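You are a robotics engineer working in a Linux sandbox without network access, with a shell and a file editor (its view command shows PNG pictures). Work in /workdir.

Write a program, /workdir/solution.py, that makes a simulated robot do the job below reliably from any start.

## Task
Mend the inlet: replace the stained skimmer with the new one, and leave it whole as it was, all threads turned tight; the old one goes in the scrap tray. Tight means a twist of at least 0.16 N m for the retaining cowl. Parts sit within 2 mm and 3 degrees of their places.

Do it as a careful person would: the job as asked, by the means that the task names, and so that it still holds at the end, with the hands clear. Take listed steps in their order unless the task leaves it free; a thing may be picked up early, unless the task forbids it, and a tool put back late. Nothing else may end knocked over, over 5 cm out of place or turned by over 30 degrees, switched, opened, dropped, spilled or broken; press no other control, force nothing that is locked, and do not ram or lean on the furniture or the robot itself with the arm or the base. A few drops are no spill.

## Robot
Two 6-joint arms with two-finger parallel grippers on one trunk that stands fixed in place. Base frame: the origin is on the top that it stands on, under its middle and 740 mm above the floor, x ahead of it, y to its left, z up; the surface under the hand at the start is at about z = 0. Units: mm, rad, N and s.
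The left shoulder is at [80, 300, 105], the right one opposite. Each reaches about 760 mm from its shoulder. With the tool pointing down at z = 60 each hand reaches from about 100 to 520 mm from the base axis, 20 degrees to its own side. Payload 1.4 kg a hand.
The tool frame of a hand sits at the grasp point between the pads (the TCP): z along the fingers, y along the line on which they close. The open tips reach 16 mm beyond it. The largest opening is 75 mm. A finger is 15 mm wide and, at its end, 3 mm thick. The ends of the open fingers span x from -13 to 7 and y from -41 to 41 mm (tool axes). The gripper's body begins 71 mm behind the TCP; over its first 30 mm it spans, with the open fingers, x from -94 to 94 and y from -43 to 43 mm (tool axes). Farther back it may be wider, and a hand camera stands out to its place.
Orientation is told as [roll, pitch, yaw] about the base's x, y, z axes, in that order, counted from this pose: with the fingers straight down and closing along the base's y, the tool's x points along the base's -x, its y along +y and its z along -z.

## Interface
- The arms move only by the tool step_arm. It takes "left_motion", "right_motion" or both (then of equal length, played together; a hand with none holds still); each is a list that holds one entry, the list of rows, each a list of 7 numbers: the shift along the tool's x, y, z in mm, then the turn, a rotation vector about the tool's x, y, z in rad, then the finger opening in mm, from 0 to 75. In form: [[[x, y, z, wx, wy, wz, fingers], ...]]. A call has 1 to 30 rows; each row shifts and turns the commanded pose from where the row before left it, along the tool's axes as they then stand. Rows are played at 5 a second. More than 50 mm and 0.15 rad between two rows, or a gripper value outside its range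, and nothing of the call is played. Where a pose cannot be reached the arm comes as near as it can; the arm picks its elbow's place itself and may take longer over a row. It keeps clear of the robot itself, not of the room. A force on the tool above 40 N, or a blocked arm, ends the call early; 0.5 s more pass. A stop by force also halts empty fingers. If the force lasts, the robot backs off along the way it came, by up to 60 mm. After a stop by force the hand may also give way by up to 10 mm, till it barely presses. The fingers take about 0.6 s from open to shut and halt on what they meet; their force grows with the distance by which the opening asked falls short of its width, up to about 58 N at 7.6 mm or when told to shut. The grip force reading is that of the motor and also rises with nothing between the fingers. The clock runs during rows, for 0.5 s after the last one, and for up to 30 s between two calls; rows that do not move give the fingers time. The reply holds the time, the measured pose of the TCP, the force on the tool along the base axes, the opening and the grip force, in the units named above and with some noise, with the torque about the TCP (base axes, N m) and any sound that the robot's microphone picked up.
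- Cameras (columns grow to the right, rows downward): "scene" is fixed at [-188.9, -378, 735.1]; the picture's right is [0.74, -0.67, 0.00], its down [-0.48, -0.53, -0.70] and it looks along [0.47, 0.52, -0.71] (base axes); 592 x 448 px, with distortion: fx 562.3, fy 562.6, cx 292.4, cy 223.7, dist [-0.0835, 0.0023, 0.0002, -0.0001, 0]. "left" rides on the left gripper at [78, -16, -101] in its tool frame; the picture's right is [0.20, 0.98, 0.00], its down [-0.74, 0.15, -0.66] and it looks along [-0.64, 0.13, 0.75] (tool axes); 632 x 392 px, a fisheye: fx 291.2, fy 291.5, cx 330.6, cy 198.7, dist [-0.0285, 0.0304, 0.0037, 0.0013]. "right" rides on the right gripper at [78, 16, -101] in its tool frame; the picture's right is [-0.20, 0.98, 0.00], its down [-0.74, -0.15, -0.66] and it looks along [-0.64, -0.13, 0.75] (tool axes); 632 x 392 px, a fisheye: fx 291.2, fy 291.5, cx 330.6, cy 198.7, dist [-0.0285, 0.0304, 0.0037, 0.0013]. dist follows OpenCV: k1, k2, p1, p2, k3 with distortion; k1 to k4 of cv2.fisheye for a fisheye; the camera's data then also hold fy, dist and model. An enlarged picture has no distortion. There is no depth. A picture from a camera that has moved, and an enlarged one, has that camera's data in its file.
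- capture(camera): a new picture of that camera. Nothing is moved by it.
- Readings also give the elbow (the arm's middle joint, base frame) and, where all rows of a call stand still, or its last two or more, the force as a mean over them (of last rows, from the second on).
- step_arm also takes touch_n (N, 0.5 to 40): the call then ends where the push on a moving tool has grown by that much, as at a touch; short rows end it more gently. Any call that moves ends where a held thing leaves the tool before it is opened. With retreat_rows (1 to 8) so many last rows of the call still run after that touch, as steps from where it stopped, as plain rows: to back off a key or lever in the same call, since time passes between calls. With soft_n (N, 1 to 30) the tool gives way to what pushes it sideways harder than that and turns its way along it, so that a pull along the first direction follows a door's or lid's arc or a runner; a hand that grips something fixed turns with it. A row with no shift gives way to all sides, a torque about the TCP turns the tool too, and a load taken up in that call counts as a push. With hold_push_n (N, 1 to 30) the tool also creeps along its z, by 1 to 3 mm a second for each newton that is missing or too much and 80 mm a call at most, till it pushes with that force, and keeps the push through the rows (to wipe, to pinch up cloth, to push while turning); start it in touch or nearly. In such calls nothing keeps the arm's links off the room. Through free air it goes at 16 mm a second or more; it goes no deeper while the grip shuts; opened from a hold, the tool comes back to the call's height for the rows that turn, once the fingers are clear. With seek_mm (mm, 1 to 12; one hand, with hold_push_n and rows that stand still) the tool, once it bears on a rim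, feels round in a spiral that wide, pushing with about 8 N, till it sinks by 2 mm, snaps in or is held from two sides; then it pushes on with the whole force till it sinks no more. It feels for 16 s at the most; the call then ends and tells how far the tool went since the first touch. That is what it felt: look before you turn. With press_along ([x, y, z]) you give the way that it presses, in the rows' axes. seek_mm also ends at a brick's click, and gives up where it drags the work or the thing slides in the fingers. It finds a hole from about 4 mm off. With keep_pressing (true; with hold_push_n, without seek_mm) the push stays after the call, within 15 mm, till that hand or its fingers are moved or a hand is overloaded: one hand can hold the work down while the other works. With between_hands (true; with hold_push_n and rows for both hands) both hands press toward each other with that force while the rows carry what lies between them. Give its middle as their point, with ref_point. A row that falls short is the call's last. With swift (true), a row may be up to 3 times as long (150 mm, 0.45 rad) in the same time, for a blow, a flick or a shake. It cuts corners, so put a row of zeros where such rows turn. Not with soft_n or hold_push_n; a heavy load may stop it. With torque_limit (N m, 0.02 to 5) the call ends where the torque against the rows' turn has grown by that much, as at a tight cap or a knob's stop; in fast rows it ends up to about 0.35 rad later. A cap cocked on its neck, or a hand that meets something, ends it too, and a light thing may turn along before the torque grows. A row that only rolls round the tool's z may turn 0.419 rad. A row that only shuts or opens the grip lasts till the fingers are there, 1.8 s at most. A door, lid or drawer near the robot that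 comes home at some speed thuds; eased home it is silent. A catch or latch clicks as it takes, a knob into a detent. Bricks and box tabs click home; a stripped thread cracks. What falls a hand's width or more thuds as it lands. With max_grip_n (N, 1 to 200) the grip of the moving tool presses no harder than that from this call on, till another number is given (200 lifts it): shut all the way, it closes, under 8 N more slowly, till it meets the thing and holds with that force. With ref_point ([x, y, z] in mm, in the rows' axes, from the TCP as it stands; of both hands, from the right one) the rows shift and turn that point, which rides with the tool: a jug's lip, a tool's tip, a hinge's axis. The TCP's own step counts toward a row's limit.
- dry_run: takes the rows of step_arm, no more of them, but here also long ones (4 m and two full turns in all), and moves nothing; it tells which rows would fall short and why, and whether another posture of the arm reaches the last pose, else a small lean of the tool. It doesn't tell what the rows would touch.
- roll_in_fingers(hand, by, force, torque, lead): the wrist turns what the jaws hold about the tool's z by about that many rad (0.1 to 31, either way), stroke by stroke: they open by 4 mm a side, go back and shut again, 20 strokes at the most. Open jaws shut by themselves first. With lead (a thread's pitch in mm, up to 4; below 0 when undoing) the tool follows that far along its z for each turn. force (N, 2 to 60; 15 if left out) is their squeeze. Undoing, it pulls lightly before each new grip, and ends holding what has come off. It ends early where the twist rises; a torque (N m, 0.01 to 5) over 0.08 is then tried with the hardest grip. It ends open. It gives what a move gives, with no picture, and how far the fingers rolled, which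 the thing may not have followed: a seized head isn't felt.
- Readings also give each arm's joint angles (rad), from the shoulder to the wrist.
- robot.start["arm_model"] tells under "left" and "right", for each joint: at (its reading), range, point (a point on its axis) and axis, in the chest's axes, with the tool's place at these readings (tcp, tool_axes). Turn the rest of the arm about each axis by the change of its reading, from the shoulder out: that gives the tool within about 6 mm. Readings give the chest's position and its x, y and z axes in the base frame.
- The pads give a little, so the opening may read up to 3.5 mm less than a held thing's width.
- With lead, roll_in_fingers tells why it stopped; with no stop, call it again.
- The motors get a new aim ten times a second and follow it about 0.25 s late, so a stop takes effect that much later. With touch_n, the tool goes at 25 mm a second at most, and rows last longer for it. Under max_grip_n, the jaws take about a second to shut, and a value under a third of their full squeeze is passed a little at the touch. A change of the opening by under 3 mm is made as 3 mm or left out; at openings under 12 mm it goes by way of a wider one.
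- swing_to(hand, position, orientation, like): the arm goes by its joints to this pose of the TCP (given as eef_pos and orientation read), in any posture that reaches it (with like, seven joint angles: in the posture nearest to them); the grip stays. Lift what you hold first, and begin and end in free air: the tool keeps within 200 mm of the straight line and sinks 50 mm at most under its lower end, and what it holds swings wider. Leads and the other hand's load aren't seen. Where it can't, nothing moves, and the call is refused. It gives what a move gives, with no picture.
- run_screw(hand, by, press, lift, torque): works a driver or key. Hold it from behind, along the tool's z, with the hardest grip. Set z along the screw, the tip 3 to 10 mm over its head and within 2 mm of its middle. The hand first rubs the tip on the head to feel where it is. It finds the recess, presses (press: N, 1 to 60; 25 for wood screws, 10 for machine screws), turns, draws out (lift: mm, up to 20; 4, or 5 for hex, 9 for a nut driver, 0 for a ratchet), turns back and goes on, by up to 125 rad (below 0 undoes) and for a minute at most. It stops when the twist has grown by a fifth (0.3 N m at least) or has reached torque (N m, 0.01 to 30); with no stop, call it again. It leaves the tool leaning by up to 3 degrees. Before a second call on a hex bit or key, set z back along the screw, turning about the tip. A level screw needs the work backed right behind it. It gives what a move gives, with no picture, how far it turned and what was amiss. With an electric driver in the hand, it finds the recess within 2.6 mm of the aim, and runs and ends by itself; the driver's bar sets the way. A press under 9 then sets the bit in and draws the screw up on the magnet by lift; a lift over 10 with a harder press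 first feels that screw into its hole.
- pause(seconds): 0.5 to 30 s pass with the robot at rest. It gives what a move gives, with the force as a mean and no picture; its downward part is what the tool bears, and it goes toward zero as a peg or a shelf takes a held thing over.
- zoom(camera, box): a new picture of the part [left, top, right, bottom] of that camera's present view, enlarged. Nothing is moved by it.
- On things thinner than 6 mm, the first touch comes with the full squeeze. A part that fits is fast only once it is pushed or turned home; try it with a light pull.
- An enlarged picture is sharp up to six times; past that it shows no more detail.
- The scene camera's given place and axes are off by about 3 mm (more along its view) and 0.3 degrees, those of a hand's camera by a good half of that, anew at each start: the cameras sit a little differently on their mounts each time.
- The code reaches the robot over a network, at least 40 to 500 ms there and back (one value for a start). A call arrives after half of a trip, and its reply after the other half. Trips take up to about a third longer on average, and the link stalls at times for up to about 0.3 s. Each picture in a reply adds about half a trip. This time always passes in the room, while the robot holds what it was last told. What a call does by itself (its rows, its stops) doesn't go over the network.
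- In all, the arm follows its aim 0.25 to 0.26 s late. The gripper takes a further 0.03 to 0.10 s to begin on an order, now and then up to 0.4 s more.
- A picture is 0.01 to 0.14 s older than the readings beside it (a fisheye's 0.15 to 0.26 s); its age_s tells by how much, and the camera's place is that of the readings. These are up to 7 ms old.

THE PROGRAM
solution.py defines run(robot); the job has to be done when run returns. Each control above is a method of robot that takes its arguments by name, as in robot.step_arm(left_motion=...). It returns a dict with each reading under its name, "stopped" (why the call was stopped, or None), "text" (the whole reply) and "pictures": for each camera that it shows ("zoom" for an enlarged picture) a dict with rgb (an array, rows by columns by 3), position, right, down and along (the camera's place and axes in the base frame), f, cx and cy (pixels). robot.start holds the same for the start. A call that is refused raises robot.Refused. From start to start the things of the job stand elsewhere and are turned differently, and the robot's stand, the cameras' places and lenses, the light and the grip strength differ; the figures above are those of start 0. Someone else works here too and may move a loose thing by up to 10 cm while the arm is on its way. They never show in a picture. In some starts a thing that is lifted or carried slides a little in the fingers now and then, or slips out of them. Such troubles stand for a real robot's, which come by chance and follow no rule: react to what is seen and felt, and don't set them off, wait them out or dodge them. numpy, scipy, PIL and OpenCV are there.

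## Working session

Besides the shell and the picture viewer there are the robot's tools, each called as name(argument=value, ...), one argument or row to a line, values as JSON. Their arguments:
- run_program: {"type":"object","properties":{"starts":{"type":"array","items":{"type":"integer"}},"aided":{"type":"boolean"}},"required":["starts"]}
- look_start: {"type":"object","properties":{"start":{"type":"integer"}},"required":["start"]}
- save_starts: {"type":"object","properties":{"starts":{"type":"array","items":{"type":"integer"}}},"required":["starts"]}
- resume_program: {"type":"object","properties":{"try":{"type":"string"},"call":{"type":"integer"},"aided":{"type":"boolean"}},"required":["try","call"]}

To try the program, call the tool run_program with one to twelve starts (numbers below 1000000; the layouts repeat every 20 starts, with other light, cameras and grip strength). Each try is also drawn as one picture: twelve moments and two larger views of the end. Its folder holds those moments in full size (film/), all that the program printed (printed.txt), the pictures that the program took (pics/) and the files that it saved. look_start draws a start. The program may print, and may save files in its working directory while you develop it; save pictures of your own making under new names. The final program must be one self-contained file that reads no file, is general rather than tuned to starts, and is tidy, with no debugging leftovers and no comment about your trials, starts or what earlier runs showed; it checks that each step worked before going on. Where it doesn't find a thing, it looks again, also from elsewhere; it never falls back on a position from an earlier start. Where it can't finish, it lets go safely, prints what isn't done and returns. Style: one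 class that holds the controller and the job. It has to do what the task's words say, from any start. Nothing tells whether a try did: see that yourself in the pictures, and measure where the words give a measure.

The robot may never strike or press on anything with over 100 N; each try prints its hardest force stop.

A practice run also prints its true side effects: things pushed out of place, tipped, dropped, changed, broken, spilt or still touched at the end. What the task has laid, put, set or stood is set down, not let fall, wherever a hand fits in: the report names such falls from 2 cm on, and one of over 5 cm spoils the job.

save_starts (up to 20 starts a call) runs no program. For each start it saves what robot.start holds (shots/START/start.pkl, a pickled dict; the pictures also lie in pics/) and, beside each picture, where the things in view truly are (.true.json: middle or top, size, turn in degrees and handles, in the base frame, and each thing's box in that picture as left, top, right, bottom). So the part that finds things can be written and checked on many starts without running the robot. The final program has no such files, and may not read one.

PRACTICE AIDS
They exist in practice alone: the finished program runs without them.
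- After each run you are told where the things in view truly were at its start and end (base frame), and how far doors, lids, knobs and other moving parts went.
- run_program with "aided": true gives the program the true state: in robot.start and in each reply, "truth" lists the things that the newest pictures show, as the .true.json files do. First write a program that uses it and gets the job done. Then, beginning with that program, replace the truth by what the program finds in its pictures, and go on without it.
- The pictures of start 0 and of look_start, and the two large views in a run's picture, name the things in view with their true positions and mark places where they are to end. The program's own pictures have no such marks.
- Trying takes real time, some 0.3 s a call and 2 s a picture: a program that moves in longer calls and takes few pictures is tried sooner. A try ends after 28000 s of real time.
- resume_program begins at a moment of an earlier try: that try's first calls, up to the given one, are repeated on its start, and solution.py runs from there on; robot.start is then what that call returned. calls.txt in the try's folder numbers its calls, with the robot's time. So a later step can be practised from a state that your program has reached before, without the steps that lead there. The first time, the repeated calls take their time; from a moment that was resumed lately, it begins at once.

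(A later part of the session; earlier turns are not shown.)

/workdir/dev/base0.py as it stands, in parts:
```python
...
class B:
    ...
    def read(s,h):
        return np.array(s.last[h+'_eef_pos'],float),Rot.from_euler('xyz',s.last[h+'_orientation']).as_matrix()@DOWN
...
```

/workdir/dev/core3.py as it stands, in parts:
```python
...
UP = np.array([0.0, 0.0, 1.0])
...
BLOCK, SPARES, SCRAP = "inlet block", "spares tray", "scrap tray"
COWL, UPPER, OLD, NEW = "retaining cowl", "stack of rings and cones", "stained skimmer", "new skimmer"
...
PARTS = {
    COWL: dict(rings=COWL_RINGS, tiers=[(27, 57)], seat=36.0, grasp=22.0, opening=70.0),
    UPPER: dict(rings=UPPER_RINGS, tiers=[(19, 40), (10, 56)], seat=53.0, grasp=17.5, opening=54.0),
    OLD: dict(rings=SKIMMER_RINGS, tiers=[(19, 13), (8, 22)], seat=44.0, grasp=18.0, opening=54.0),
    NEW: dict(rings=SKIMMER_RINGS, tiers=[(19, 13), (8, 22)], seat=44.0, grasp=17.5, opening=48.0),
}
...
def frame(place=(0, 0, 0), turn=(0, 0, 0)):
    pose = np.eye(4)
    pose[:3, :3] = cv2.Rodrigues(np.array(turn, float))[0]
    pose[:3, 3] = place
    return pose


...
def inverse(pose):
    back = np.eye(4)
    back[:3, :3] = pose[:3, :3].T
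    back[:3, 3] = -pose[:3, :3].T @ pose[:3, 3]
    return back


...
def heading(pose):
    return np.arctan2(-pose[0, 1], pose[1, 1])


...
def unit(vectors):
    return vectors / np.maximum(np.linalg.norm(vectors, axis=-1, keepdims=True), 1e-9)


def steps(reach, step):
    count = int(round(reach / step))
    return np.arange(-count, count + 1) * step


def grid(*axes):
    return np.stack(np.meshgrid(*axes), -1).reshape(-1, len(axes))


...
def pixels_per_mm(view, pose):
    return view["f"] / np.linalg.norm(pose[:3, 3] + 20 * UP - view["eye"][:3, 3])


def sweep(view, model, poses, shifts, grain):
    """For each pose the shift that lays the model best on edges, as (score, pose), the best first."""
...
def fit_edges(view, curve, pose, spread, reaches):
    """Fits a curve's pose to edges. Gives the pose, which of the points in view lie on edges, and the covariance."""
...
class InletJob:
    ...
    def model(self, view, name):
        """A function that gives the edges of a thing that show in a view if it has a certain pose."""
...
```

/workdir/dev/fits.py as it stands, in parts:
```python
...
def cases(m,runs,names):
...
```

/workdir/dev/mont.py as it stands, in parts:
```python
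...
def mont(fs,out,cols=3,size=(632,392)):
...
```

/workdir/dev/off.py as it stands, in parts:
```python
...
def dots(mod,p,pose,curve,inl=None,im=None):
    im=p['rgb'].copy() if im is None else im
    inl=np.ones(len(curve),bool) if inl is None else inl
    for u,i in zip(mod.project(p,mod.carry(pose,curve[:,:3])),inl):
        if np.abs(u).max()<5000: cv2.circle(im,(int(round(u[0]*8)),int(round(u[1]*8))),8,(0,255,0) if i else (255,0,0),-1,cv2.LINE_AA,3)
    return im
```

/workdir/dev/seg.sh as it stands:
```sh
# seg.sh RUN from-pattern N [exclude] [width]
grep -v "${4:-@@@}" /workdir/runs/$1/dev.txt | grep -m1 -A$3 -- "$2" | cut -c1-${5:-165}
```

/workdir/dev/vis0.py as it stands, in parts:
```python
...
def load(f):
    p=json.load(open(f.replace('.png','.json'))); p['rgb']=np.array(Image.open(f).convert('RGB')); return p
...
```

View /workdir/pics/m.png

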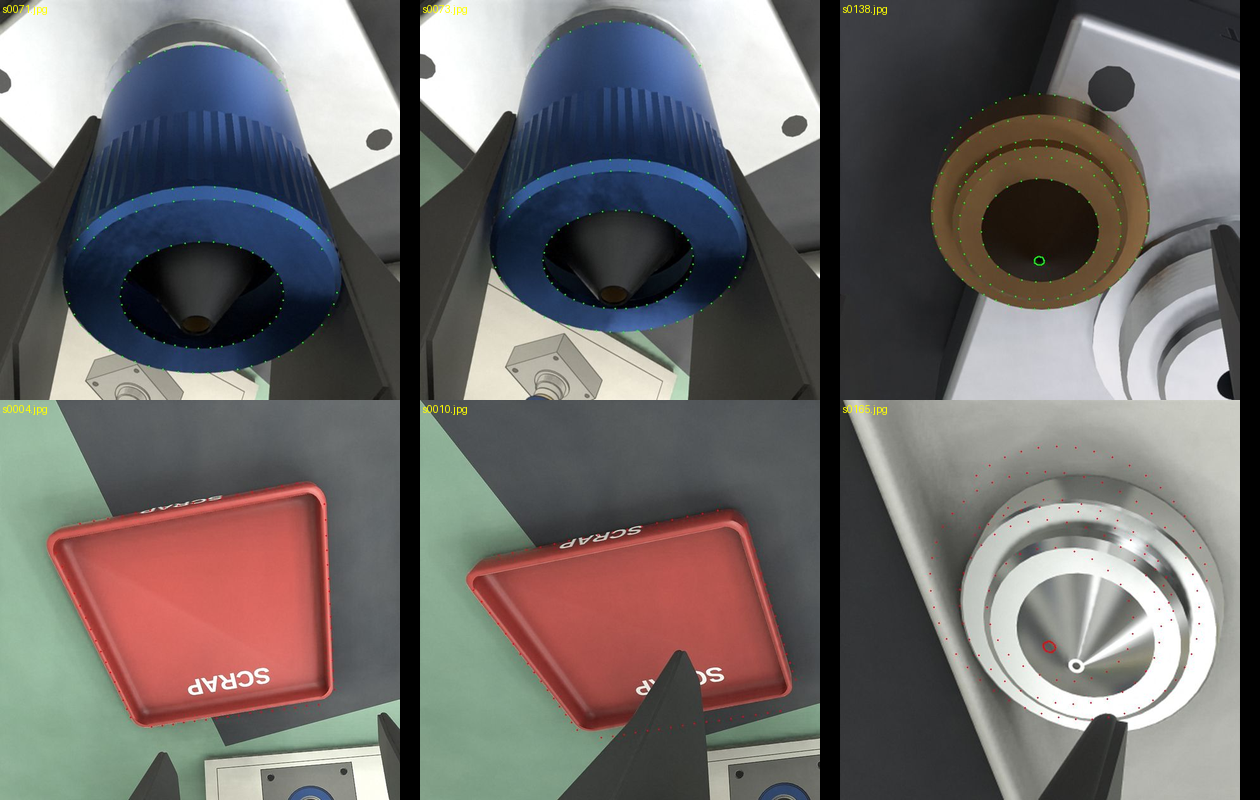

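```bash
cd /workdir/dev; bash seg.sh 019_start35 "> raise_off stained" 32 "@@" 150 | sed 's/{.touch_n.: [0-9.]*}/T/'; ls ../runs/019_start31 | grep -v "^s0"; ls ../runs/019_start31/film
```

```text
#132 t260 > raise_off stained skimmer
#133 t261   . 5 rows T r [273.5 -14.2  66.8] [ 0.1 -0.  29.9] F [-0.4, -0.9, -1.4] 0.03 w 37.0 54.0 q1.16
#134 t262   . 2 rows T r [271.4 -14.1  65.9] [-0.   0.2 30. ] F [0.8, 0.7, 0.3] -0.01 w 37.0 53.7 q1.16
#135 t264   . 2 rows T r [271.6 -14.4  66.8] [-0.   0.1 29.9] F [1.3, 1.1, -0.6] 0.02 w 37.0 53.9 q1.16
#136 t264   fit stained s ok 0.81/135 [272.5 -14.5  49. ] d [-0.   1.  -0.2] tilt 0.6 yaw 29.9
#137 t266   . 3 rows T r [271.9 -16.   73.1] [-0.1  0.5 30.1] F [0.2, -0.8, -0.1] -0.02 w 37.0 54.0 q1.19
#138 t269   . 14 rows  r [ 287.5 -140.8   58.3] [-0.8  0.5  4.8] F [0.2, 0.2, -1.1] 0.0 w 37.0 54.3 q1.03
#139 t269   fit scrap tra FAIL 0.28/14 [ 272.8 -152.8   16.9] d [-16.3 -11.5   9. ] tilt 0.0 yaw 80.4
#140 t272   . 4 rows T r [ 288.  -139.9   71.1] [-0.8  0.3  4.8] F [0.5, 0.1, -1.5] 0.0 w 37.0 53.8 q1.08
#141 t274   . 9 rows  r [ 290.4 -142.5  134.9] [ 0.1 -0.4  4.4] F [-0.8, 0.8, -1.0] 0.0 w 37.0 54.1 q1.31
#142 t274   scan scrap tray 0.66 [[271.0, -165.0, 0.0], [277.0, -165.0, 0.0], [283.0, -165.0, 0.0], [289.0, -159.0, 0.0]]
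#143 t274   fit scrap tra ok 1.00/60 [ 266.1 -162.9    0.4] d [-5.   2.3  0.4] tilt 0.0 yaw 80.3
#144 t278   . 10 rows  r [ 263.5 -163.3   64.7] [-0.6  0.6  3.6] F [-1.2, -0.3, -0.8] 0.01 w 37.0 54.1 q1.03
#145 t280   . 3 rows T r [ 266.3 -161.7   57.8] [-0.6  0.4  3.6] F [-1.2, -0.9, -0.1] 0.02 w 37.0 54.5 q1.00
#146 t280   fit scrap tra ok 0.94/46 [ 264.3 -163.1   -0.4] d [-1.8 -0.2 -0.7] tilt 0.0 yaw 80.3
#146 t280 > set_down stained skimmer [ 264.3  -163.06    3.63]
#147 t282   . 4 rows  r [ 262.9 -161.9   39.1] [-0.5  0.3  3.9] F [1.3, -0.3, -1.2] 0.01 w 37.0 53.8 q0.93
#148 t283   . 2 rows T r [ 263.9 -162.5   33.5] [-0.5  0.2  3.6] F [-0.1, -0.2, -0.3] 0.01 w 37.0 54.1 q0.90
#149 t283   fit stained s ok 0.73/120 [ 264.6 -163.    16. ] d [-0.2  0.1  0.3] tilt 0.2 yaw 3.6
#150 t285   . 4 rows T r [ 263.3 -162.4   27.7] [-0.5  0.2  3.7] F [0.2, -0.6, -0.3] 0.02 w 37.0 54.2 q0.88
#151 t286   . 2 rows T r [ 263.4 -162.1   25.9] [-0.4  0.2  3.7] F [0.2, 0.0, -0.5] 0.0 w 37.0 54.3 q0.87
#152 t289   . 9 rows T r [ 264.4 -162.9   20. ] [-0.5  0.2  3.7] F [-0.6, 0.1, 0.1] 0.0 w 37.0 54.2 q0.85
#153 t291   . 6 rows {'hold_push_n': 5.0} r [ 264.6 -163.1   19.5] [-0.5  0.2  3.6] F [0.6, 0.6, 6.2] -0.03 w 37.0 54.1 q0.85
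#154 t293   . 4 rows {'max_grip_n': 200.0} r [ 263.8 -163.9   19.2] [-0.9  0.7  3.6] F [-0.5, -0.1, 2.9] -0.02 w 54.0 0.2 q0.86
#155 t293   fit stained s ok 0.66/116 [ 264.3 -161.7    2.4] d [-0.9  2.   0.3] tilt 0.3 yaw 3.6
#156 t295   . 4 rows T r [ 264.4 -164.3   37.6] [-0.4 -0.5  3.7] F [0.3, 0.2, -1.0] -0.02 w 54.0 0.1 q0.91
#157 t295   fit scrap tra ok 0.90/47 [ 263.4 -160.4   -0.4] d [-0.9  2.7  0. ] tilt 0.0 yaw 80.3
#157 t295 > hand_over_to_left
#158 t298   . 6 rows  r [ 264.5 -164.6   90.2] [-0.3 -0.3  3.8] F [0.7, -0.2, -0.1] 0.01 w 54.0 0.1 q1.12
#159 t300   . 10 rows  r [ 243.1 -300.9  129.4] [0.3 0.1 0. ] F [0.1, 0.7, -0.3] 0.02 w 54.0 0.1 q1.29
#160 t303   . 8 rows  l [235.4 171.7 108.7] [-0.1  0.1  0. ] F [-1.4, 0.4, 0.0] -0.02 w 54.2 0.2 q1.30
#160 t303 > fit_part left new skimmer
#160 t303 > straddle left new skimmer
calls.txt
dev.txt
film
film.png
log.pkl
pics
printed.txt
snaps.pkl
solution.py
00_0s.png
01_20s.png
02_47s.png
03_92s.png
04_126s.png
05_167s.png
06_208s.png
07_259s.png
08_321s.png
09_421s.png
10_528s.png
11_632s.png
```

View /workdir/runs/019_start31/film.png

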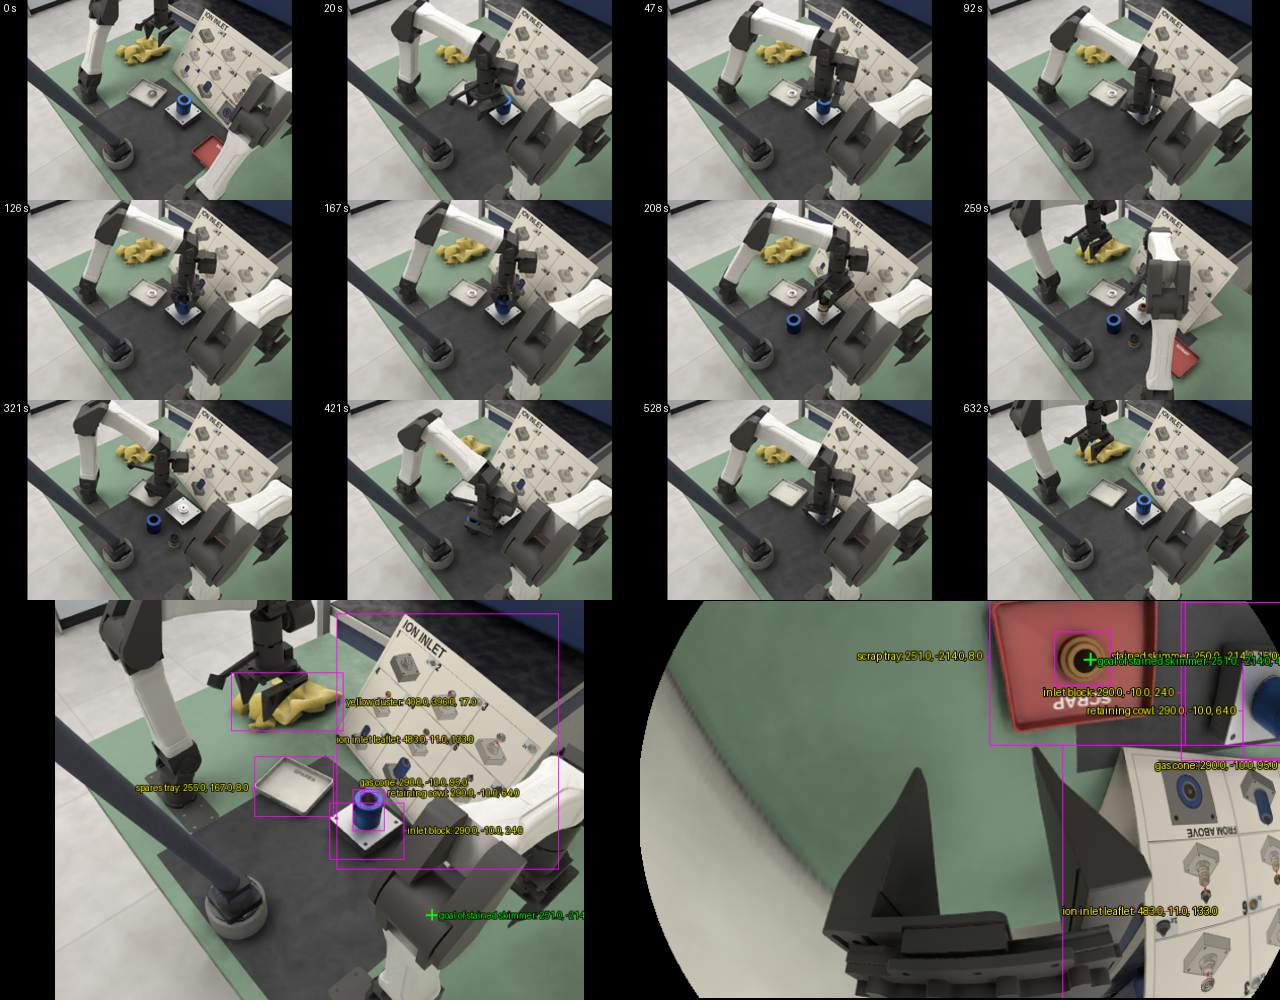

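```bash
cd /workdir/dev; python3 - <<'E'
from PIL import Image
import numpy as np,glob,pickle,cv2,mont
fs=sorted(glob.glob('../runs/019_start31/film/*'))
im=[np.array(Image.open(f).convert('L'),np.float32) for f in fs]; print(im[0].shape)
h,w=im[0].shape
box=(slice(int(.05*h),int(.3*h)),slice(int(.62*w),int(.8*w)))
for f,i in zip(fs,im): print(f[-10:],np.round(cv2.phaseCorrelate(im[0][box],i[box])[0],1))
s,log=pickle.load(open('../runs/019_start31/log.pkl','rb'))
ims=[s['pictures']['scene']['rgb'],cv2.imdecode(log[0][2]['pictures']['scene']['rgb'],1)]
mont.mont([fs[0],fs[1]],'/workdir/pics/m.png',2,(600,420))
E
head -20 ../runs/019_start31/dev.txt | cut -c1-130
```

```text
(400, 640)
/00_0s.png [0. 0.]
01_20s.png [0.1 0.2]
02_47s.png [0.2 0.2]
03_92s.png [0.1 0.2]
4_126s.png [0.2 0.2]
5_167s.png [0.5 0.5]
6_208s.png [0.3 0.3]
7_259s.png [0.1 0.4]
8_321s.png [0.1 0.2]
9_421s.png [0.1 0.2]
0_528s.png [0.2 0.2]
1_632s.png [0.  0.2]
#0 t0 > find_inlet
#2 t7   . 10 rows  r [ 280.4 -179.8  134.6] [ 0.2 -0.2 -1.4] F [0.9, 0.2, 0.7] 0.02 w 75.0 0.1 q1.35
#3 t7   scan scrap tray 0.85 [[257.0, -223.0, 0.0], [251.0, -229.0, 0.0], [269.0, -223.0, 0.0], [257.0, -223.0, 0.0]]
#4 t7   fit scrap tra ok 1.00/64 [ 253.9 -219.3    4.2] d [-3.1  3.7  4.2] tilt 0.1 yaw 89.4
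#5 t10   . 8 rows  r [ 260.3 -301.3  130. ] [-0.3  0.1 -0.4] F [1.5, 0.1, 0.6] 0.01 w 75.0 0.0 q1.34
#5 t10 > calibrate left
#6 t13   . 8 rows  l [261.5 299.5 129.4] [-0.2 -0.   0.1] F [0.0, 0.4, 0.9] 0.03 w 75.0 0.2 q1.34
#7 t16   . 12 rows  l [260.9 134.4 124.6] [ -0.2   0.2 -77.4] F [-1.5, 1.1, -0.4] 0.02 w 75.0 0.0 q1.32
#8 t16   fit inlet blo ok 1.00/100 [287.   -8.5  -1.8] d [-4.  -2.5 -1.8] tilt 1.3 yaw -1.2
#8 t16   learn 0.1 [-0.  -0.  -0.1 -0.9  0.6 -0.  -0.  -0.  -0. ] [293.95 -10.98]
#9 t20   . 10 rows  l [178.3  20.3  98.9] [  0.1  -0.3 -14.8] F [-0.6, 0.5, -0.7] -0.01 w 75.0 0.0 q1.25
#10 t20   fit inlet blo ok 0.97/87 [294.  -13.4   0.2] d [ 0.1 -2.4  0.2] tilt 0.4 yaw -1.2
#10 t20   learn 0.5 [ 0.  -0.5  0.2 -0.9  0.8  1.   0.   0.  -0. ] [295.07  -9.61]
#11 t23   . 6 rows  l [196.2 -61.  111. ] [ 0.2  0.1 23.3] F [1.0, -1.7, 0.7] 0.05 w 75.0 0.0 q1.38
#12 t23   fit inlet blo ok 1.00/97 [294.4  -9.7   1. ] d [-0.7 -0.1  1. ] tilt 0.1 yaw -0.2
#12 t23   learn 0.5 [-0.  -0.6  0.1 -0.9  0.8  0.8  0.1  0.  -0. ] [295.32 -10.34]
#13 t26   . 7 rows  l [294.6  -9.7 135.2] [-0.2 -0.1 42.8] F [-0.5, 0.4, -0.2] 0.0 w 75.0 0.1 q1.48
#14 t26   fit inlet blo ok 0.92/86 [294.5  -8.3  -0.7] d [-0.9  2.1 -0.7] tilt 0.3 yaw -0.4
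#14 t26   learn 0.8 [ 0.  -1.1  0.3 -1.   0.8  1.8  0.1  0.1 -0.1] [294.32  -8.23]
#15 t33   . 25 rows  l [293.4  -7.5 129.1] [  -0.4   -0.2 -131.3] F [0.3, -0.1, 1.4] 0.01 w 75.0 0.2 q1.49
```

View /workdir/pics/m.png

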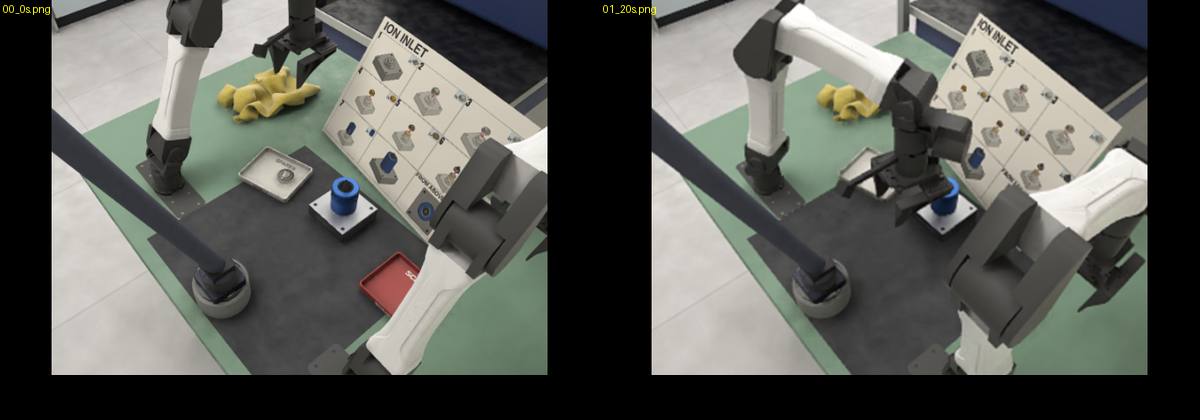

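```bash
cd /workdir/dev; cat > slides.py <<'E'
import sys,re,glob,numpy as np
# in-hand shifts and slack grips
for d in sorted(glob.glob('/workdir/runs/%s_*'%sys.argv[1]),key=lambda s:int(s.split('start')[-1])):
    L=open(d+'/dev.txt').read().split('\n'); gf=0; w=75; out=[]; shut=False; first=False
    for l in L:
        g=re.search(r' w (\S+) (\S+) q',l)
        if g:
            w,gf=float(g[1]),float(g[2])
            if 'max_grip' in l and '6 rows' in l: shut=True; w0,g0=w,gf; first=True
            elif 'max_grip' in l: shut=False
            elif shut and (abs(w-w0)>0.5 or gf<0.8*g0): out.append('grip %s w %.1f->%.1f f %.0f->%.0f'%(l.split()[0],w0,w,g0,gf)); w0,g0=w,gf
        g=re.search(r'fit (ret|sta|new).{6} ok (\S+)/\d+ \[.*?\] d \[(.*?)\] tilt (\S+)',l)
        if g and shut:
            v=np.array(g[3].split(),float)
            if np.linalg.norm(v)>(2.6 if first or g[1]=='ret' else 1.2) or float(g[4])>1.8: out.append('%s %s d%s t%s'%(l.split()[0],g[1],v.tolist(),g[4]))
            first=False
    print(d.split('/')[-1],'; '.join(out)[:420])
E
python3 slides.py 019; python3 slides.py 018 | grep -v "start2 \|start12 "; cat off.py fits.py
```

```text
019_start22 #70 ret d[0.3, 1.7, 5.6] t0.3; grip #72 w 52.5->53.6 f 51->0; #73 ret d[-0.5, -1.1, -10.3] t3.2; grip #74 w 53.6->52.5 f 0->51
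019_start23 #73 ret d[0.5, -1.3, 4.8] t0.2; #85 ret d[0.0, -0.2, -2.8] t0.6
019_start24 #73 ret d[0.8, -0.2, 4.4] t0.7
019_start27 #73 ret d[-0.2, 0.9, 4.1] t0.2
019_start28 #71 ret d[0.2, 0.7, 5.3] t0.5
019_start29 #70 ret d[0.1, 0.1, 3.4] t0.5; grip #333 w 53.0->52.4 f 51->49
019_start30 #75 ret d[0.5, 0.4, 5.3] t0.8
019_start31 #73 ret d[-0.1, 0.8, 3.6] t0.4
019_start32 #71 ret d[-0.1, 0.8, 4.8] t1.0; grip #134 w 37.1->0.0 f 51->32; grip #135 w 0.0->54.2 f 32->0; #138 sta d[1.9, 0.9, -0.2] t0.2
019_start34 #102 ret d[-0.2, 1.0, 4.1] t0.3; grip #347 w 53.2->52.6 f 26->32
019_start35 #71 ret d[0.1, 1.5, 5.3] t0.5
019_start36 #72 ret d[0.3, -0.1, 5.3] t0.3
018_start0 #73 ret d[0.9, -0.2, 4.1] t0.4; #237 ret d[-0.9, -0.9, -3.3] t0.6
018_start1 #82 ret d[-0.1, 0.7, 4.8] t0.6
018_start5 #72 ret d[0.6, 0.1, 5.0] t0.3
018_start6 #70 ret d[0.6, 0.0, 4.4] t0.5; grip #264 w 53.3->52.7 f 31->28
018_start13 #75 ret d[0.7, 0.1, 3.9] t0.6; grip #344 w 53.1->52.5 f 59->58
018_start18 #72 ret d[-0.0, 0.7, 4.7] t0.5; grip #264 w 53.2->52.5 f 53->50
import pickle,sys,numpy as np,cv2,importlib
np.set_printoptions(precision=2,suppress=True,linewidth=200)
def restore(mod,run,n,snaps=None):
    snaps=snaps or pickle.load(open(f'/workdir/runs/{run}/snaps.pkl','rb'))
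    j=mod.InletJob.__new__(mod.InletJob); j.__dict__.update(pickle.loads(snaps[n]))
    for p in j.lens.values(): p['rgb']=np.zeros(p['rgb'],np.uint8)
    return j
def pictures(mod,run):
    st,log=pickle.load(open(f'/workdir/runs/{run}/log.pkl','rb')); snaps=pickle.load(open(f'/workdir/runs/{run}/snaps.pkl','rb')); base=min(snaps)
    for i,(name,k,r) in enumerate(log):
        if name in('zoom','capture'):
            p=list(r['pictures'].values())[0]
            if p['rgb'].ndim<3: p={**p,'rgb':cv2.imdecode(p['rgb'],1)}
            yield base+i+1,name,k['camera'],p,restore(mod,run,base+i,snaps)
def dots(mod,p,pose,curve,inl=None,im=None):
    im=p['rgb'].copy() if im is None else im
    inl=np.ones(len(curve),bool) if inl is None else inl
    for u,i in zip(mod.project(p,mod.carry(pose,curve[:,:3])),inl):
        if np.abs(u).max()<5000: cv2.circle(im,(int(round(u[0]*8)),int(round(u[1]*8))),8,(0,255,0) if i else (255,0,0),-1,cv2.LINE_AA,3)
    return im
import re,off,numpy as np,ast
def cases(m,runs,names):
    for r in runs:
        L={}
        for l in open(f'/workdir/runs/{r}/dev.txt'):
            g=re.match(r'#(\d+) t\d+   fit (.{9}) (ok|FAIL) (\S+) \[(.*?)\] d \[(.*?)\] tilt (\S+) yaw (\S+)(?: true (\[.*?\]) (\S+) (\S+))?',l)
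            if g:
                nm=[n for n in names if n.startswith(g[2])]
                if nm: L.setdefault(int(g[1]),(nm[0],g))
        for n,name,cam,p,j in off.pictures(m,r):
            if n in L:
                nm,g=L[n]; pos=np.array(g[5].split(),float); d=np.array(g[6].split(),float)
                j.call=lambda *a,p=p,cam=cam,**k:{'pictures':{cam:p,'zoom':p}}
                v=j.view(cam); held=nm in j.held and nm not in j.built
                guess=j.where(nm) if held else m.frame(pos-d,m.UP*np.radians(float(g[8])))
                yield dict(run=r,n=n,name=nm,j=j,view=v,guess=guess,held=held,pos=pos,ok=g[3]=='ok',share=g[4],true=None if not g[9] else [*ast.literal_eval(g[9]),float(g[10]),float(g[11])])
```

```bash
cd /workdir/dev; grep -n "scrap tra\|rows.* r \[" ../runs/019_start34/dev.txt | head -52 | cut -d: -f2- | sed 's/ F \[.*//' | cut -c1-140; grep "new skimm" ../runs/019_start27/dev.txt | head -12 | cut -c1-150
```

```text
#2 t6   . 8 rows  r [ 285.8 -177.9  134.3] [ 0.3 -0.2 -1.5]
#3 t6   scan scrap tray 0.96 [[275.0, -208.0, 0.0], [281.0, -208.0, 0.0], [281.0, -220.0, 0.0], [269.0, -208.0, 0.0]]
#4 t6   fit scrap tra FAIL 0.64/41 [ 271.6 -208.2    2. ] d [-3.4 -0.2  2. ] tilt 0.0 yaw 85.0
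#5 t6   fit scrap tra FAIL 0.16/10 [ 277.7 -206.5    5.9] d [-3.3  1.5  5.9] tilt 0.0 yaw 74.0
#6 t6   fit scrap tra FAIL 0.41/26 [ 280.9 -223.    -1.7] d [-0.1 -3.  -1.7] tilt 0.0 yaw 175.7
#7 t6   fit scrap tra FAIL 0.45/29 [ 258.9 -219.1    2.6] d [-10.1 -11.1   2.6] tilt 0.0 yaw -3.1
#8 t11   . 6 rows  r [ 237.3 -108.4  136.1] [-0.  -0.  -2.8]
#9 t11   scan scrap tray 0.81 [[287.0, -220.0, 0.0], [293.0, -208.0, 0.0], [293.0, -220.0, 0.0], [269.0, -220.0, 0.0]]
#10 t11   fit scrap tra FAIL 0.69/38 [ 280.7 -211.9   11. ] d [-6.3  8.1 11. ] tilt 0.1 yaw 86.6
#11 t11   fit scrap tra FAIL 0.56/30 [ 298.9 -209.2  -13.4] d [  5.9  -1.2 -13.4] tilt 0.0 yaw -3.9
#12 t11   fit scrap tra FAIL 0.23/12 [ 285.5 -221.3    2.8] d [-7.5 -1.3  2.8] tilt 0.0 yaw 95.5
#13 t11   fit scrap tra FAIL 0.16/9 [ 274.9 -220.7   -1.5] d [ 5.9 -0.7 -1.5] tilt 0.0 yaw 74.5
#14 t17   . 8 rows  r [ 238.4 -248.4  137.2] [-0.2 -0.2 -3.9]
#15 t17   scan scrap tray 0.90 [[263.0, -202.0, 0.0], [269.0, -202.0, 0.0], [269.0, -214.0, 0.0], [251.0, -208.0, 0.0]]
#16 t17   fit scrap tra FAIL 0.66/40 [ 265.3 -199.6   -7.4] d [ 2.3  2.4 -7.4] tilt 0.2 yaw 85.1
#17 t17   fit scrap tra FAIL 0.29/17 [ 264.8 -201.4   -0.1] d [-4.2  0.6 -0.1] tilt 0.0 yaw 78.0
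#18 t17   fit scrap tra FAIL 0.51/30 [ 275.8 -211.4  -12.3] d [  6.8   2.6 -12.3] tilt 0.0 yaw 175.6
#19 t17   fit scrap tra FAIL 0.10/6 [ 254.3 -200.5   17.3] d [ 3.3  7.5 17.3] tilt 0.0 yaw 98.0
#20 t22   . 6 rows  r [ 176.4 -176.9  133.5] [ 0.1 -0.  -3.5]
#21 t22   scan scrap tray 0.77 [[275.0, -208.0, 0.0], [263.0, -202.0, 0.0], [263.0, -202.0, 0.0], [263.0, -202.0, 0.0]]
#22 t22   fit scrap tra FAIL 0.58/37 [ 277.7 -209.9   -7.2] d [ 2.7 -1.9 -7.2] tilt 0.0 yaw 84.3
#23 t22   fit scrap tra FAIL 0.33/21 [ 246.5 -199.5    9.4] d [-16.5   2.5   9.4] tilt 0.0 yaw -1.6
#24 t22   fit scrap tra FAIL 0.31/20 [ 255.6 -198.8    3.5] d [-7.4  3.2  3.5] tilt 0.0 yaw 174.2
#25 t22   fit scrap tra FAIL 0.25/16 [ 271.6 -208.7   -4.4] d [ 8.6 -6.7 -4.4] tilt 0.0 yaw 80.6
#26 t28   . 8 rows  r [ 305.8 -129.5  132.3] [-0.1  0.2  4. ]
#27 t28   scan scrap tray 0.90 [[281.0, -214.0, 0.0], [287.0, -220.0, 0.0], [275.0, -226.0, 0.0], [281.0, -220.0, 0.0]]
#28 t28   fit scrap tra FAIL 0.73/47 [ 277.  -212.3    6.4] d [-4.   1.7  6.4] tilt 0.2 yaw 85.2
#29 t28   fit scrap tra FAIL 0.19/12 [ 284.6 -207.8    6.4] d [-2.4 12.2  6.4] tilt 0.0 yaw 73.0
#30 t28   fit scrap tra FAIL 0.48/31 [ 272.7 -237.5   -9. ] d [ -2.3 -11.5  -9. ] tilt 0.0 yaw -2.5
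#31 t28   fit scrap tra FAIL 0.28/18 [ 280.3 -214.3    7.7] d [-0.7  5.7  7.7] tilt 0.0 yaw 92.1
#32 t33   . 6 rows  r [ 309.7 -228.9  135.8] [-0.2 -0.1 -3.5]
#33 t33   scan scrap tray 0.62 [[269.0, -202.0, 0.0], [257.0, -214.0, 0.0], [275.0, -202.0, 0.0], [281.0, -208.0, 0.0]]
#34 t33   fit scrap tra ok 0.91/51 [ 266.1 -203.6    2. ] d [-2.9 -1.6  2. ] tilt 0.0 yaw 85.8
#35 t36   . 6 rows  r [ 269.9 -297.9  130.8] [ 0.2  0.1 -0.2]
#145 t260   . 2 rows  r [ 253.9 -299.8  129.6] [ 0.1 -0.4 -0.2]
#146 t263   . 12 rows  r [ 251.5 -143.3  111.7] [ 0.6  0.4 77.1]
#148 t266   . 7 rows  r [253.2 -82.4  99.3] [-0.2 -0.4 40.9]
#150 t269   . 9 rows  r [303.6 -33.7  99.2] [ -0.2   0.2 -17.5]
#152 t272   . 7 rows  r [316.1  -8.4  94.8] [ 0.1  0.  16.8]
#154 t275   . 3 rows  r [315.5  -7.1  94.6] [ 0.2 -0.4 29.9]
#156 t277   . 4 rows {'touch_n': 13.249615361854385} r [315.7  -7.1  76.7] [ 0.  -0.1 30. ]
#157 t278   . 2 rows {'touch_n': 13.249615361854385} r [314.8  -7.1  75.5] [ 0.1  0.  30.1]
#159 t280   . 3 rows {'touch_n': 13.249615361854385} r [315.8  -5.8  62. ] [ 0.1 -0.  30.1]
#161 t283   . 6 rows {'max_grip_n': 200.0} r [315.9  -5.9  61.5] [-0.1  0.2 30.2]
#162 t285   . 5 rows {'touch_n': 13.249615361854385} r [317.7  -4.   66.1] [-0.1  0.1 30.2]
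#163 t286   . 3 rows {'touch_n': 13.249615361854385} r [315.9  -6.   66.1] [-0.1  0.3 30.2]
#165 t288   . 3 rows {'touch_n': 13.249615361854385} r [315.5  -6.4  72.3] [-0.3 -0.3 30.1]
#166 t293   . 22 rows  r [ 264. -203.   60.] [-0.3 -0.1 -5. ]
#167 t293   fit scrap tra FAIL 0.34/17 [ 277.4 -191.     9. ] d [11.3 12.6  7. ] tilt 0.0 yaw 82.5
#168 t295   . 3 rows {'touch_n': 13.249615361854385} r [ 265.6 -202.5   70.4] [-0.3 -0.1 -5. ]
#169 t298   . 9 rows  r [ 265.1 -205.5  134.9] [-0.1  0.  -5.1]
#170 t298   scan scrap tray 0.85 [[302.0, -192.0, 0.0], [314.0, -186.0, 0.0], [302.0, -186.0, 0.0], [314.0, -186.0, 0.0]]
#162 t347 > fit_part left new skimmer
#162 t347 > straddle left new skimmer
#164 t347   scan new skimmer 0.65 [[232.0, 120.0, 4.0], [200.0, 108.0, 4.0], [264.0, 186.0, 0.0], [168.0, 197.0, 4.0]]
#165 t347   fit new skimm FAIL 0.19/33 [228.1 122.3  10.9] d [-4.4  1.8  6.9] tilt 1.0 yaw 0.0
#166 t347   fit new skimm FAIL 0.07/13 [204.2 108.6   9.6] d [3.8 0.9 5.6] tilt 0.3 yaw -0.0
#167 t347   fit new skimm FAIL 0.08/15 [262.2 189.9   1.9] d [-2.3  3.8  1.9] tilt 1.1 yaw -0.0
#168 t347   fit new skimm FAIL 0.07/12 [169.3 197.2   1.1] d [ 0.8 -0.1 -2.9] tilt 1.0 yaw -0.0
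#170 t355   scan new skimmer 0.59 [[231.0, 122.0, 4.0], [264.0, 184.0, 0.0], [202.0, 108.0, 4.0], [168.0, 197.0, 4.0]]
#171 t355   fit new skimm ok 0.66/116 [234.4 124.8   1.8] d [ 3.6  2.7 -2.2] tilt 0.7 yaw 0.0
#174 t362   fit new skimm ok 0.75/132 [234.4 123.5   3.4] d [ 0.  -1.3  1.6] tilt 0.2 yaw 0.0
#177 t366   fit new skimm ok 0.76/133 [233.5 122.5   3.4] d [-0.9 -1.1 -0. ] tilt 0.3 yaw 0.0
#179 t369   fit new skimm ok 0.70/122 [233.6 122.8   3.7] d [0.  0.3 0.3] tilt 0.2 yaw 0.0
```

```bash
cd /workdir/dev; cat > t9.py <<'E'
import core3 as m,fits,numpy as np,glob,sys
from core3 import *
runs=[d.split('/')[-1] for d in glob.glob('../runs/019_*')]
want={('019_start27',165),('019_start28',154),('019_start36',155),('019_start23',19),('019_start28',19),('019_start31',19),('019_start35',19),('019_start27',142),('019_start30',144),('019_start35',139)}
for c in fits.cases(m,sorted({r for r,_ in want}),[NEW,SPARES,SCRAP]):
    if (c['run'],c['n']) not in want: continue
    v,g,name=c['view'],c['guess'],c['name']; model=c['j'].model(v,name)
    print(c['run'],c['n'],name,g[:3,3].round(1))
    grain=1.0 if name in PARTS else 2.5; swing=0 if name in PARTS else .15
    spread=[2, 2, 2, 0.01, 0.01, 1e-4] if name in PARTS else [3, 3, 3, 0.002, 0.002, 0.05]
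    size = np.linalg.norm(model(g)[:, :3], axis=1).mean()
    along = unit(g[:3, 3] + 20 * UP - v["eye"][:3, 3]); across = unit(np.cross(along, v["eye"][:3, 1])); axes = np.array([across, np.cross(along, across), along])
    def best_near(pose, span, step, turn, depths):
        poses = [pose @ frame(turn=np.multiply(UP, angle)) for angle in steps(turn, 1.5 * step / size)]
        return sweep(v, model, poses, grid(steps(span, step), steps(span, step), depths) @ axes, step)[0]
    for reach in ((6,10) if name in PARTS else (12,20)):
      rough = [(0,g)] + [best_near(g, reach, grain, swing, [depth * grain]) for depth in (-4, 0, 4)]
      for s0,p in rough:
        s,p2=best_near(p, 1.4 * grain, grain / 3, min(swing, grain / size), steps(3 * grain, grain))
        reaches = np.array([1.2, 0.6, 0.3, 0.0] if grain > 1 else [0.7, 0.4, 0.0]) * grain * pixels_per_mm(v, p2)
        p3,oe,_=fit_edges(v, model(p2), p2, np.array(spread, float), reaches)
        if oe.mean()>.4 or reach in(6,12): print('    r',reach,'%.2f %.2f share %.2f'%(s0,s,oe.mean()),(p3[:3,3]-g[:3,3]).round(1),'%.0f'%np.degrees(heading(p3)))
E
python3 t9.py; grep -h "scan spares\|fit spares" ../runs/019_start{23,28,31,35}/dev.txt | cut -c1-140 | head -16
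```

```text
019_start23 19 spares tray [239.3 173.2   0. ]
    r 12 0.00 0.29 share 0.39 [-4.4 -0.8  7.9] 7
    r 12 0.41 0.40 share 0.59 [-8.8 -5.1 18.8] 7
    r 12 0.38 0.35 share 0.42 [-2.  13.6 -1.3] 7
    r 12 0.38 0.37 share 0.34 [ 4.  -8.6 -8.3] 7
    r 20 0.41 0.40 share 0.59 [-8.8 -5.1 18.8] 7
    r 20 0.38 0.35 share 0.42 [-2.  13.6 -1.3] 7
019_start27 142 scrap tray [ 296.1 -207.7   -4.5]
    r 12 0.00 0.05 share 0.02 [ 4.7 -3.3 -5.7] 84
    r 12 0.37 0.37 share 0.45 [-4.  10.9  4.3] 83
    r 12 0.42 0.41 share 0.55 [11.1  8.9  4.2] 82
    r 12 0.39 0.39 share 0.53 [11.1  8.9  4.3] 83
    r 20 0.37 0.37 share 0.45 [-4.  10.9  4.3] 83
    r 20 0.42 0.41 share 0.55 [11.1  8.9  4.2] 82
    r 20 0.49 0.46 share 0.98 [28.1  6.7  4. ] 83
019_start27 165 new skimmer [232.5 120.5   4. ]
    r 6 0.00 0.36 share 0.14 [-0.3  1.  -0.1] -0
    r 6 0.61 0.36 share 0.20 [-3.4  1.2  6.6] -0
    r 6 0.63 0.36 share 0.14 [-0.3  1.  -0.1] -0
    r 6 0.63 0.36 share 0.15 [ 1.7 -0.9 -5.4] -0
019_start28 19 spares tray [239.1 179.    0. ]
    r 12 0.00 0.38 share 0.39 [-3.4  1.7  4.9] 14
    r 12 0.45 0.44 share 0.61 [-10.8   2.3  18.4] 14
    r 12 0.39 0.38 share 0.39 [-3.4  1.7  4.9] 14
    r 12 0.38 0.40 share 0.39 [  8.    0.6 -15.9] 14
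    r 20 0.45 0.44 share 0.61 [-10.8   2.3  18.4] 14
019_start28 154 new skimmer [276.8 160.9   4. ]
    r 6 0.00 0.28 share 0.26 [ 1.3 -3.1 -1.6] -0
    r 6 0.51 0.30 share 0.16 [-1.3 -0.7 -3.7] 0
    r 6 0.51 0.29 share 0.16 [-1.3 -0.7 -3.7] 0
    r 6 0.49 0.30 share 0.18 [ 2.9 -1.8 -9.4] 0
019_start30 144 scrap tray [ 269.6 -182.2    0.6]
    r 12 0.00 0.08 share 0.13 [ 3.2 -0.9 -6.8] 126
    r 12 0.26 0.26 share 0.33 [ 9.9  6.6 13.6] 125
    r 12 0.27 0.26 share 0.33 [  6.6 -11.9  -0.5] 126
    r 12 0.29 0.28 share 0.35 [10.2 -9.3 -0.7] 125
    r 20 0.36 0.37 share 0.47 [12.3 -6.3 19.7] 125
    r 20 0.42 0.39 share 0.51 [21.2 -0.8  8.4] 125
    r 20 0.64 0.72 share 1.00 [28.3  3.6 -0.5] 126
019_start31 19 spares tray [247.7 160.9   0. ]
    r 12 0.00 0.34 share 0.41 [-0.6 -3.9  7.2] 16
    r 12 0.39 0.38 share 0.48 [-7.5 -2.1 20. ] 16
    r 12 0.37 0.36 share 0.39 [ 4.5 -5.2 -2.2] 16
    r 12 0.36 0.37 share 0.34 [ 11.9  -7.2 -16. ] 16
    r 20 0.00 0.34 share 0.41 [-0.6 -3.9  7.2] 16
    r 20 0.39 0.38 share 0.48 [-7.5 -2.1 20. ] 16
019_start35 19 spares tray [248.7 166.1   0. ]
    r 12 0.00 0.33 share 0.42 [-3.  -4.8 -0.6] 176
    r 12 0.43 0.38 share 0.46 [-7.8 -2.3 10.9] 176
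    r 12 0.39 0.36 share 0.41 [-2.  -5.4 -3.1] 176
    r 12 0.36 0.36 share 0.39 [  3.   -8.1 -15.2] 176
    r 20 0.00 0.33 share 0.42 [-3.  -4.8 -0.6] 176
    r 20 0.43 0.38 share 0.46 [-7.8 -2.3 10.9] 176
    r 20 0.39 0.36 share 0.41 [-2.  -5.4 -3.1] 176
019_start35 139 scrap tray [ 289.1 -141.3    7.9]
    r 12 0.00 0.07 share 0.10 [-2.2 -3.2  7.9] 81
    r 12 0.22 0.23 share 0.28 [-14.4 -12.9   7.2] 81
    r 12 0.20 0.14 share 0.10 [-14.   -9.8  -7.7] 81
    r 12 0.18 0.11 share 0.08 [ -4.6 -15.7 -16. ] 81
    r 20 0.56 0.60 share 1.00 [-24.7 -21.   -8.4] 80
    r 20 0.39 0.33 share 0.55 [-11.  -23.3  -8.5] 80
019_start36 155 new skimmer [355.1 185.6   0. ]
    r 6 0.00 0.16 share 0.06 [0.  0.9 1.9] -0
    r 6 0.33 0.20 share 0.10 [ 0.  -3.2  2.1] 0
    r 6 0.32 0.20 share 0.10 [ 0.  -3.2  2.1] 0
    r 6 0.32 0.20 share 0.10 [ 5.9  1.9 -3.2] -0
#18 t36   scan spares tray 0.46 [[239.0, 173.0, 0.0], [251.0, 167.0, 0.0], [239.0, 173.0, 0.0], [311.0, 257.0, 0.0]]
#19 t36   fit spares tr FAIL 0.58/40 [230.4 168.1  19. ] d [-8.9 -5.1 19. ] tilt 0.0 yaw 7.4
#20 t36   fit spares tr ok 0.69/66 [247.3 177.    1.4] d [-4.1  9.8  1.4] tilt 0.0 yaw 97.4
#152 t278   fit spares tr ok 0.70/59 [247.3 176.7   1.6] d [ 0.1 -0.3  0.3] tilt 0.0 yaw 97.3
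#18 t37   scan spares tray 0.46 [[239.0, 179.0, 0.0], [257.0, 191.0, 0.0], [245.0, 185.0, 0.0], [239.0, 185.0, 0.0]]
#19 t37   fit spares tr FAIL 0.64/47 [228.3 181.4  18.2] d [-10.8   2.4  18.2] tilt 0.0 yaw 13.8
#20 t37   fit spares tr ok 0.84/81 [244.9 192.4   1.3] d [-12.3   1.4   1.3] tilt 0.0 yaw 103.7
#152 t283   fit spares tr ok 0.72/62 [244.8 192.9   0.5] d [-0.1  0.4 -0.8] tilt 0.0 yaw 103.4
#18 t39   scan spares tray 0.49 [[248.0, 161.0, 0.0], [260.0, 167.0, 0.0], [254.0, 161.0, 0.0], [248.0, 155.0, 0.0]]
#19 t39   fit spares tr FAIL 0.52/37 [240.3 158.8  19.8] d [-7.4 -2.1 19.8] tilt 0.0 yaw 15.6
#20 t39   fit spares tr ok 0.70/67 [257.1 168.4   1.3] d [-2.6  1.5  1.3] tilt 0.0 yaw 105.7
#149 t304   fit spares tr ok 0.79/68 [256.9 168.4   1.1] d [-0.2  0.  -0.2] tilt 0.0 yaw 105.5
#18 t37   scan spares tray 0.51 [[249.0, 166.0, 0.0], [255.0, 160.0, 0.0], [249.0, 160.0, 0.0], [321.0, 262.0, 0.0]]
#19 t37   fit spares tr FAIL 0.44/31 [240.9 163.9  11.1] d [-7.8 -2.2 11.1] tilt 0.0 yaw 175.6
#20 t37   fit spares tr ok 0.75/71 [255.8 170.7   0.7] d [ 1.1 10.7  0.7] tilt 0.0 yaw 85.6
#161 t303   fit spares tr ok 0.80/66 [254.7 170.    0.8] d [-1.1 -0.7  0. ] tilt 0.1 yaw 85.2
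```

```bash
cd /workdir/dev; cat > t10.py <<'E'
import core3 as m,fits,numpy as np,glob,sys,time,mont,off
from core3 import *
want={('019_start27',165),('019_start28',154),('019_start27',171),('019_start23',154)}
ims=[]
for c in fits.cases(m,sorted({r for r,_ in want}),[NEW]):
    if (c['run'],c['n']) not in want: continue
    v,g,name=c['view'],c['guess'],c['name']; model=c['j'].model(v,name)
    print(c['run'],c['n'],name,g[:3,3].round(1),pixels_per_mm(v,g))
    along = unit(g[:3, 3] + 20 * UP - v["eye"][:3, 3]); across = unit(np.cross(along, v["eye"][:3, 1])); axes = np.array([across, np.cross(along, across), along])
    for step in (1,.7,.5,.33):
        t=time.time()
        r=[sweep(v,model,[g],grid(steps(7,step),steps(7,step),[d])@axes,step)[0] for d in (-8,-4,0,4,8)]
        s,p=max(r,key=lambda x:x[0]); t=time.time()-t
        p3,oe,_=fit_edges(v, model(p), p, np.array([2, 2, 2, 0.01, 0.01, 1e-4]), np.array([.7,.4,0])*pixels_per_mm(v,p))
        print('  ',step,np.round([x[0] for x in r],2),(p[:3,3]-g[:3,3]).round(1),'share %.2f'%oe.mean(),(p3[:3,3]-g[:3,3]).round(1),'%.2fs'%t)
    ims.append(off.dots(m,v,inverse(v['eye'])@p3,model(p3)))
mont.mont(ims,'/workdir/pics/m.png',4,(330,330))
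E
python3 t10.py
```

```text
019_start23 154 new skimmer [244.2 195.9   4. ] 11.113009826552178
   1 [0.61 0.63 0.62 0.67 0.67] [ 1.6  1.6 -3.5] share 0.74 [ 0.8  0.9 -0.8] 0.21s
   0.7 [0.59 0.62 0.67 0.7  0.65] [ 1.6  1.3 -3.5] share 0.74 [ 0.8  0.9 -0.8] 0.18s
   0.5 [0.52 0.55 0.72 0.71 0.54] [0.3 0.6 0.3] share 0.74 [ 0.8  0.9 -0.8] 0.19s
   0.33 [0.43 0.5  0.66 0.75 0.4 ] [ 1.9  1.3 -3.3] share 0.74 [ 0.8  0.9 -0.8] 0.23s
019_start27 165 new skimmer [232.5 120.5   4. ] 10.635633398625822
   1 [0.59 0.61 0.63 0.63 0.63] [-0.   1.  -0.2] share 0.15 [0.2 0.9 0.1] 0.17s
   0.7 [0.54 0.57 0.63 0.66 0.62] [ 3.6  4.6 -3.3] share 0.70 [ 2.6  4.3 -1.4] 0.15s
   0.5 [0.5  0.51 0.65 0.69 0.58] [ 3.5  4.2 -3.3] share 0.70 [ 2.6  4.3 -1.4] 0.15s
   0.33 [0.42 0.44 0.59 0.67 0.45] [ 3.5  4.3 -3.3] share 0.70 [ 2.6  4.3 -1.4] 0.25s
019_start27 171 new skimmer [230.8 122.1   4. ] 9.658495815092131
   1 [0.65 0.69 0.77 0.83 0.83] [ 4.   2.8 -3.1] share 0.65 [ 3.6  2.7 -2.2] 0.15s
   0.7 [0.57 0.68 0.8  0.84 0.8 ] [ 3.9  2.6 -3.2] share 0.65 [ 3.6  2.7 -2.2] 0.14s
   0.5 [0.54 0.57 0.68 0.78 0.75] [ 4.   2.8 -3.1] share 0.65 [ 3.6  2.7 -2.2] 0.15s
   0.33 [0.43 0.47 0.58 0.75 0.63] [ 4.   2.8 -3.1] share 0.66 [ 3.6  2.7 -2.2] 0.20s
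019_start28 154 new skimmer [276.8 160.9   4. ] 10.453149640128142
   1 [0.5  0.51 0.51 0.49 0.5 ] [-4.7 -1.1  1.8] share 0.15 [-3.8 -0.8  0.7] 0.16s
   0.7 [0.44 0.45 0.45 0.47 0.5 ] [ 4.1 -3.4 -6.6] share 0.78 [ 1.6 -3.4 -2. ] 0.15s
   0.5 [0.43 0.42 0.49 0.54 0.53] [ 2.1 -3.3 -3.2] share 0.76 [ 1.6 -3.4 -2. ] 0.16s
   0.33 [0.35 0.38 0.47 0.54 0.43] [ 2.2 -3.6 -3. ] share 0.75 [ 1.6 -3.4 -2. ] 0.24s
```

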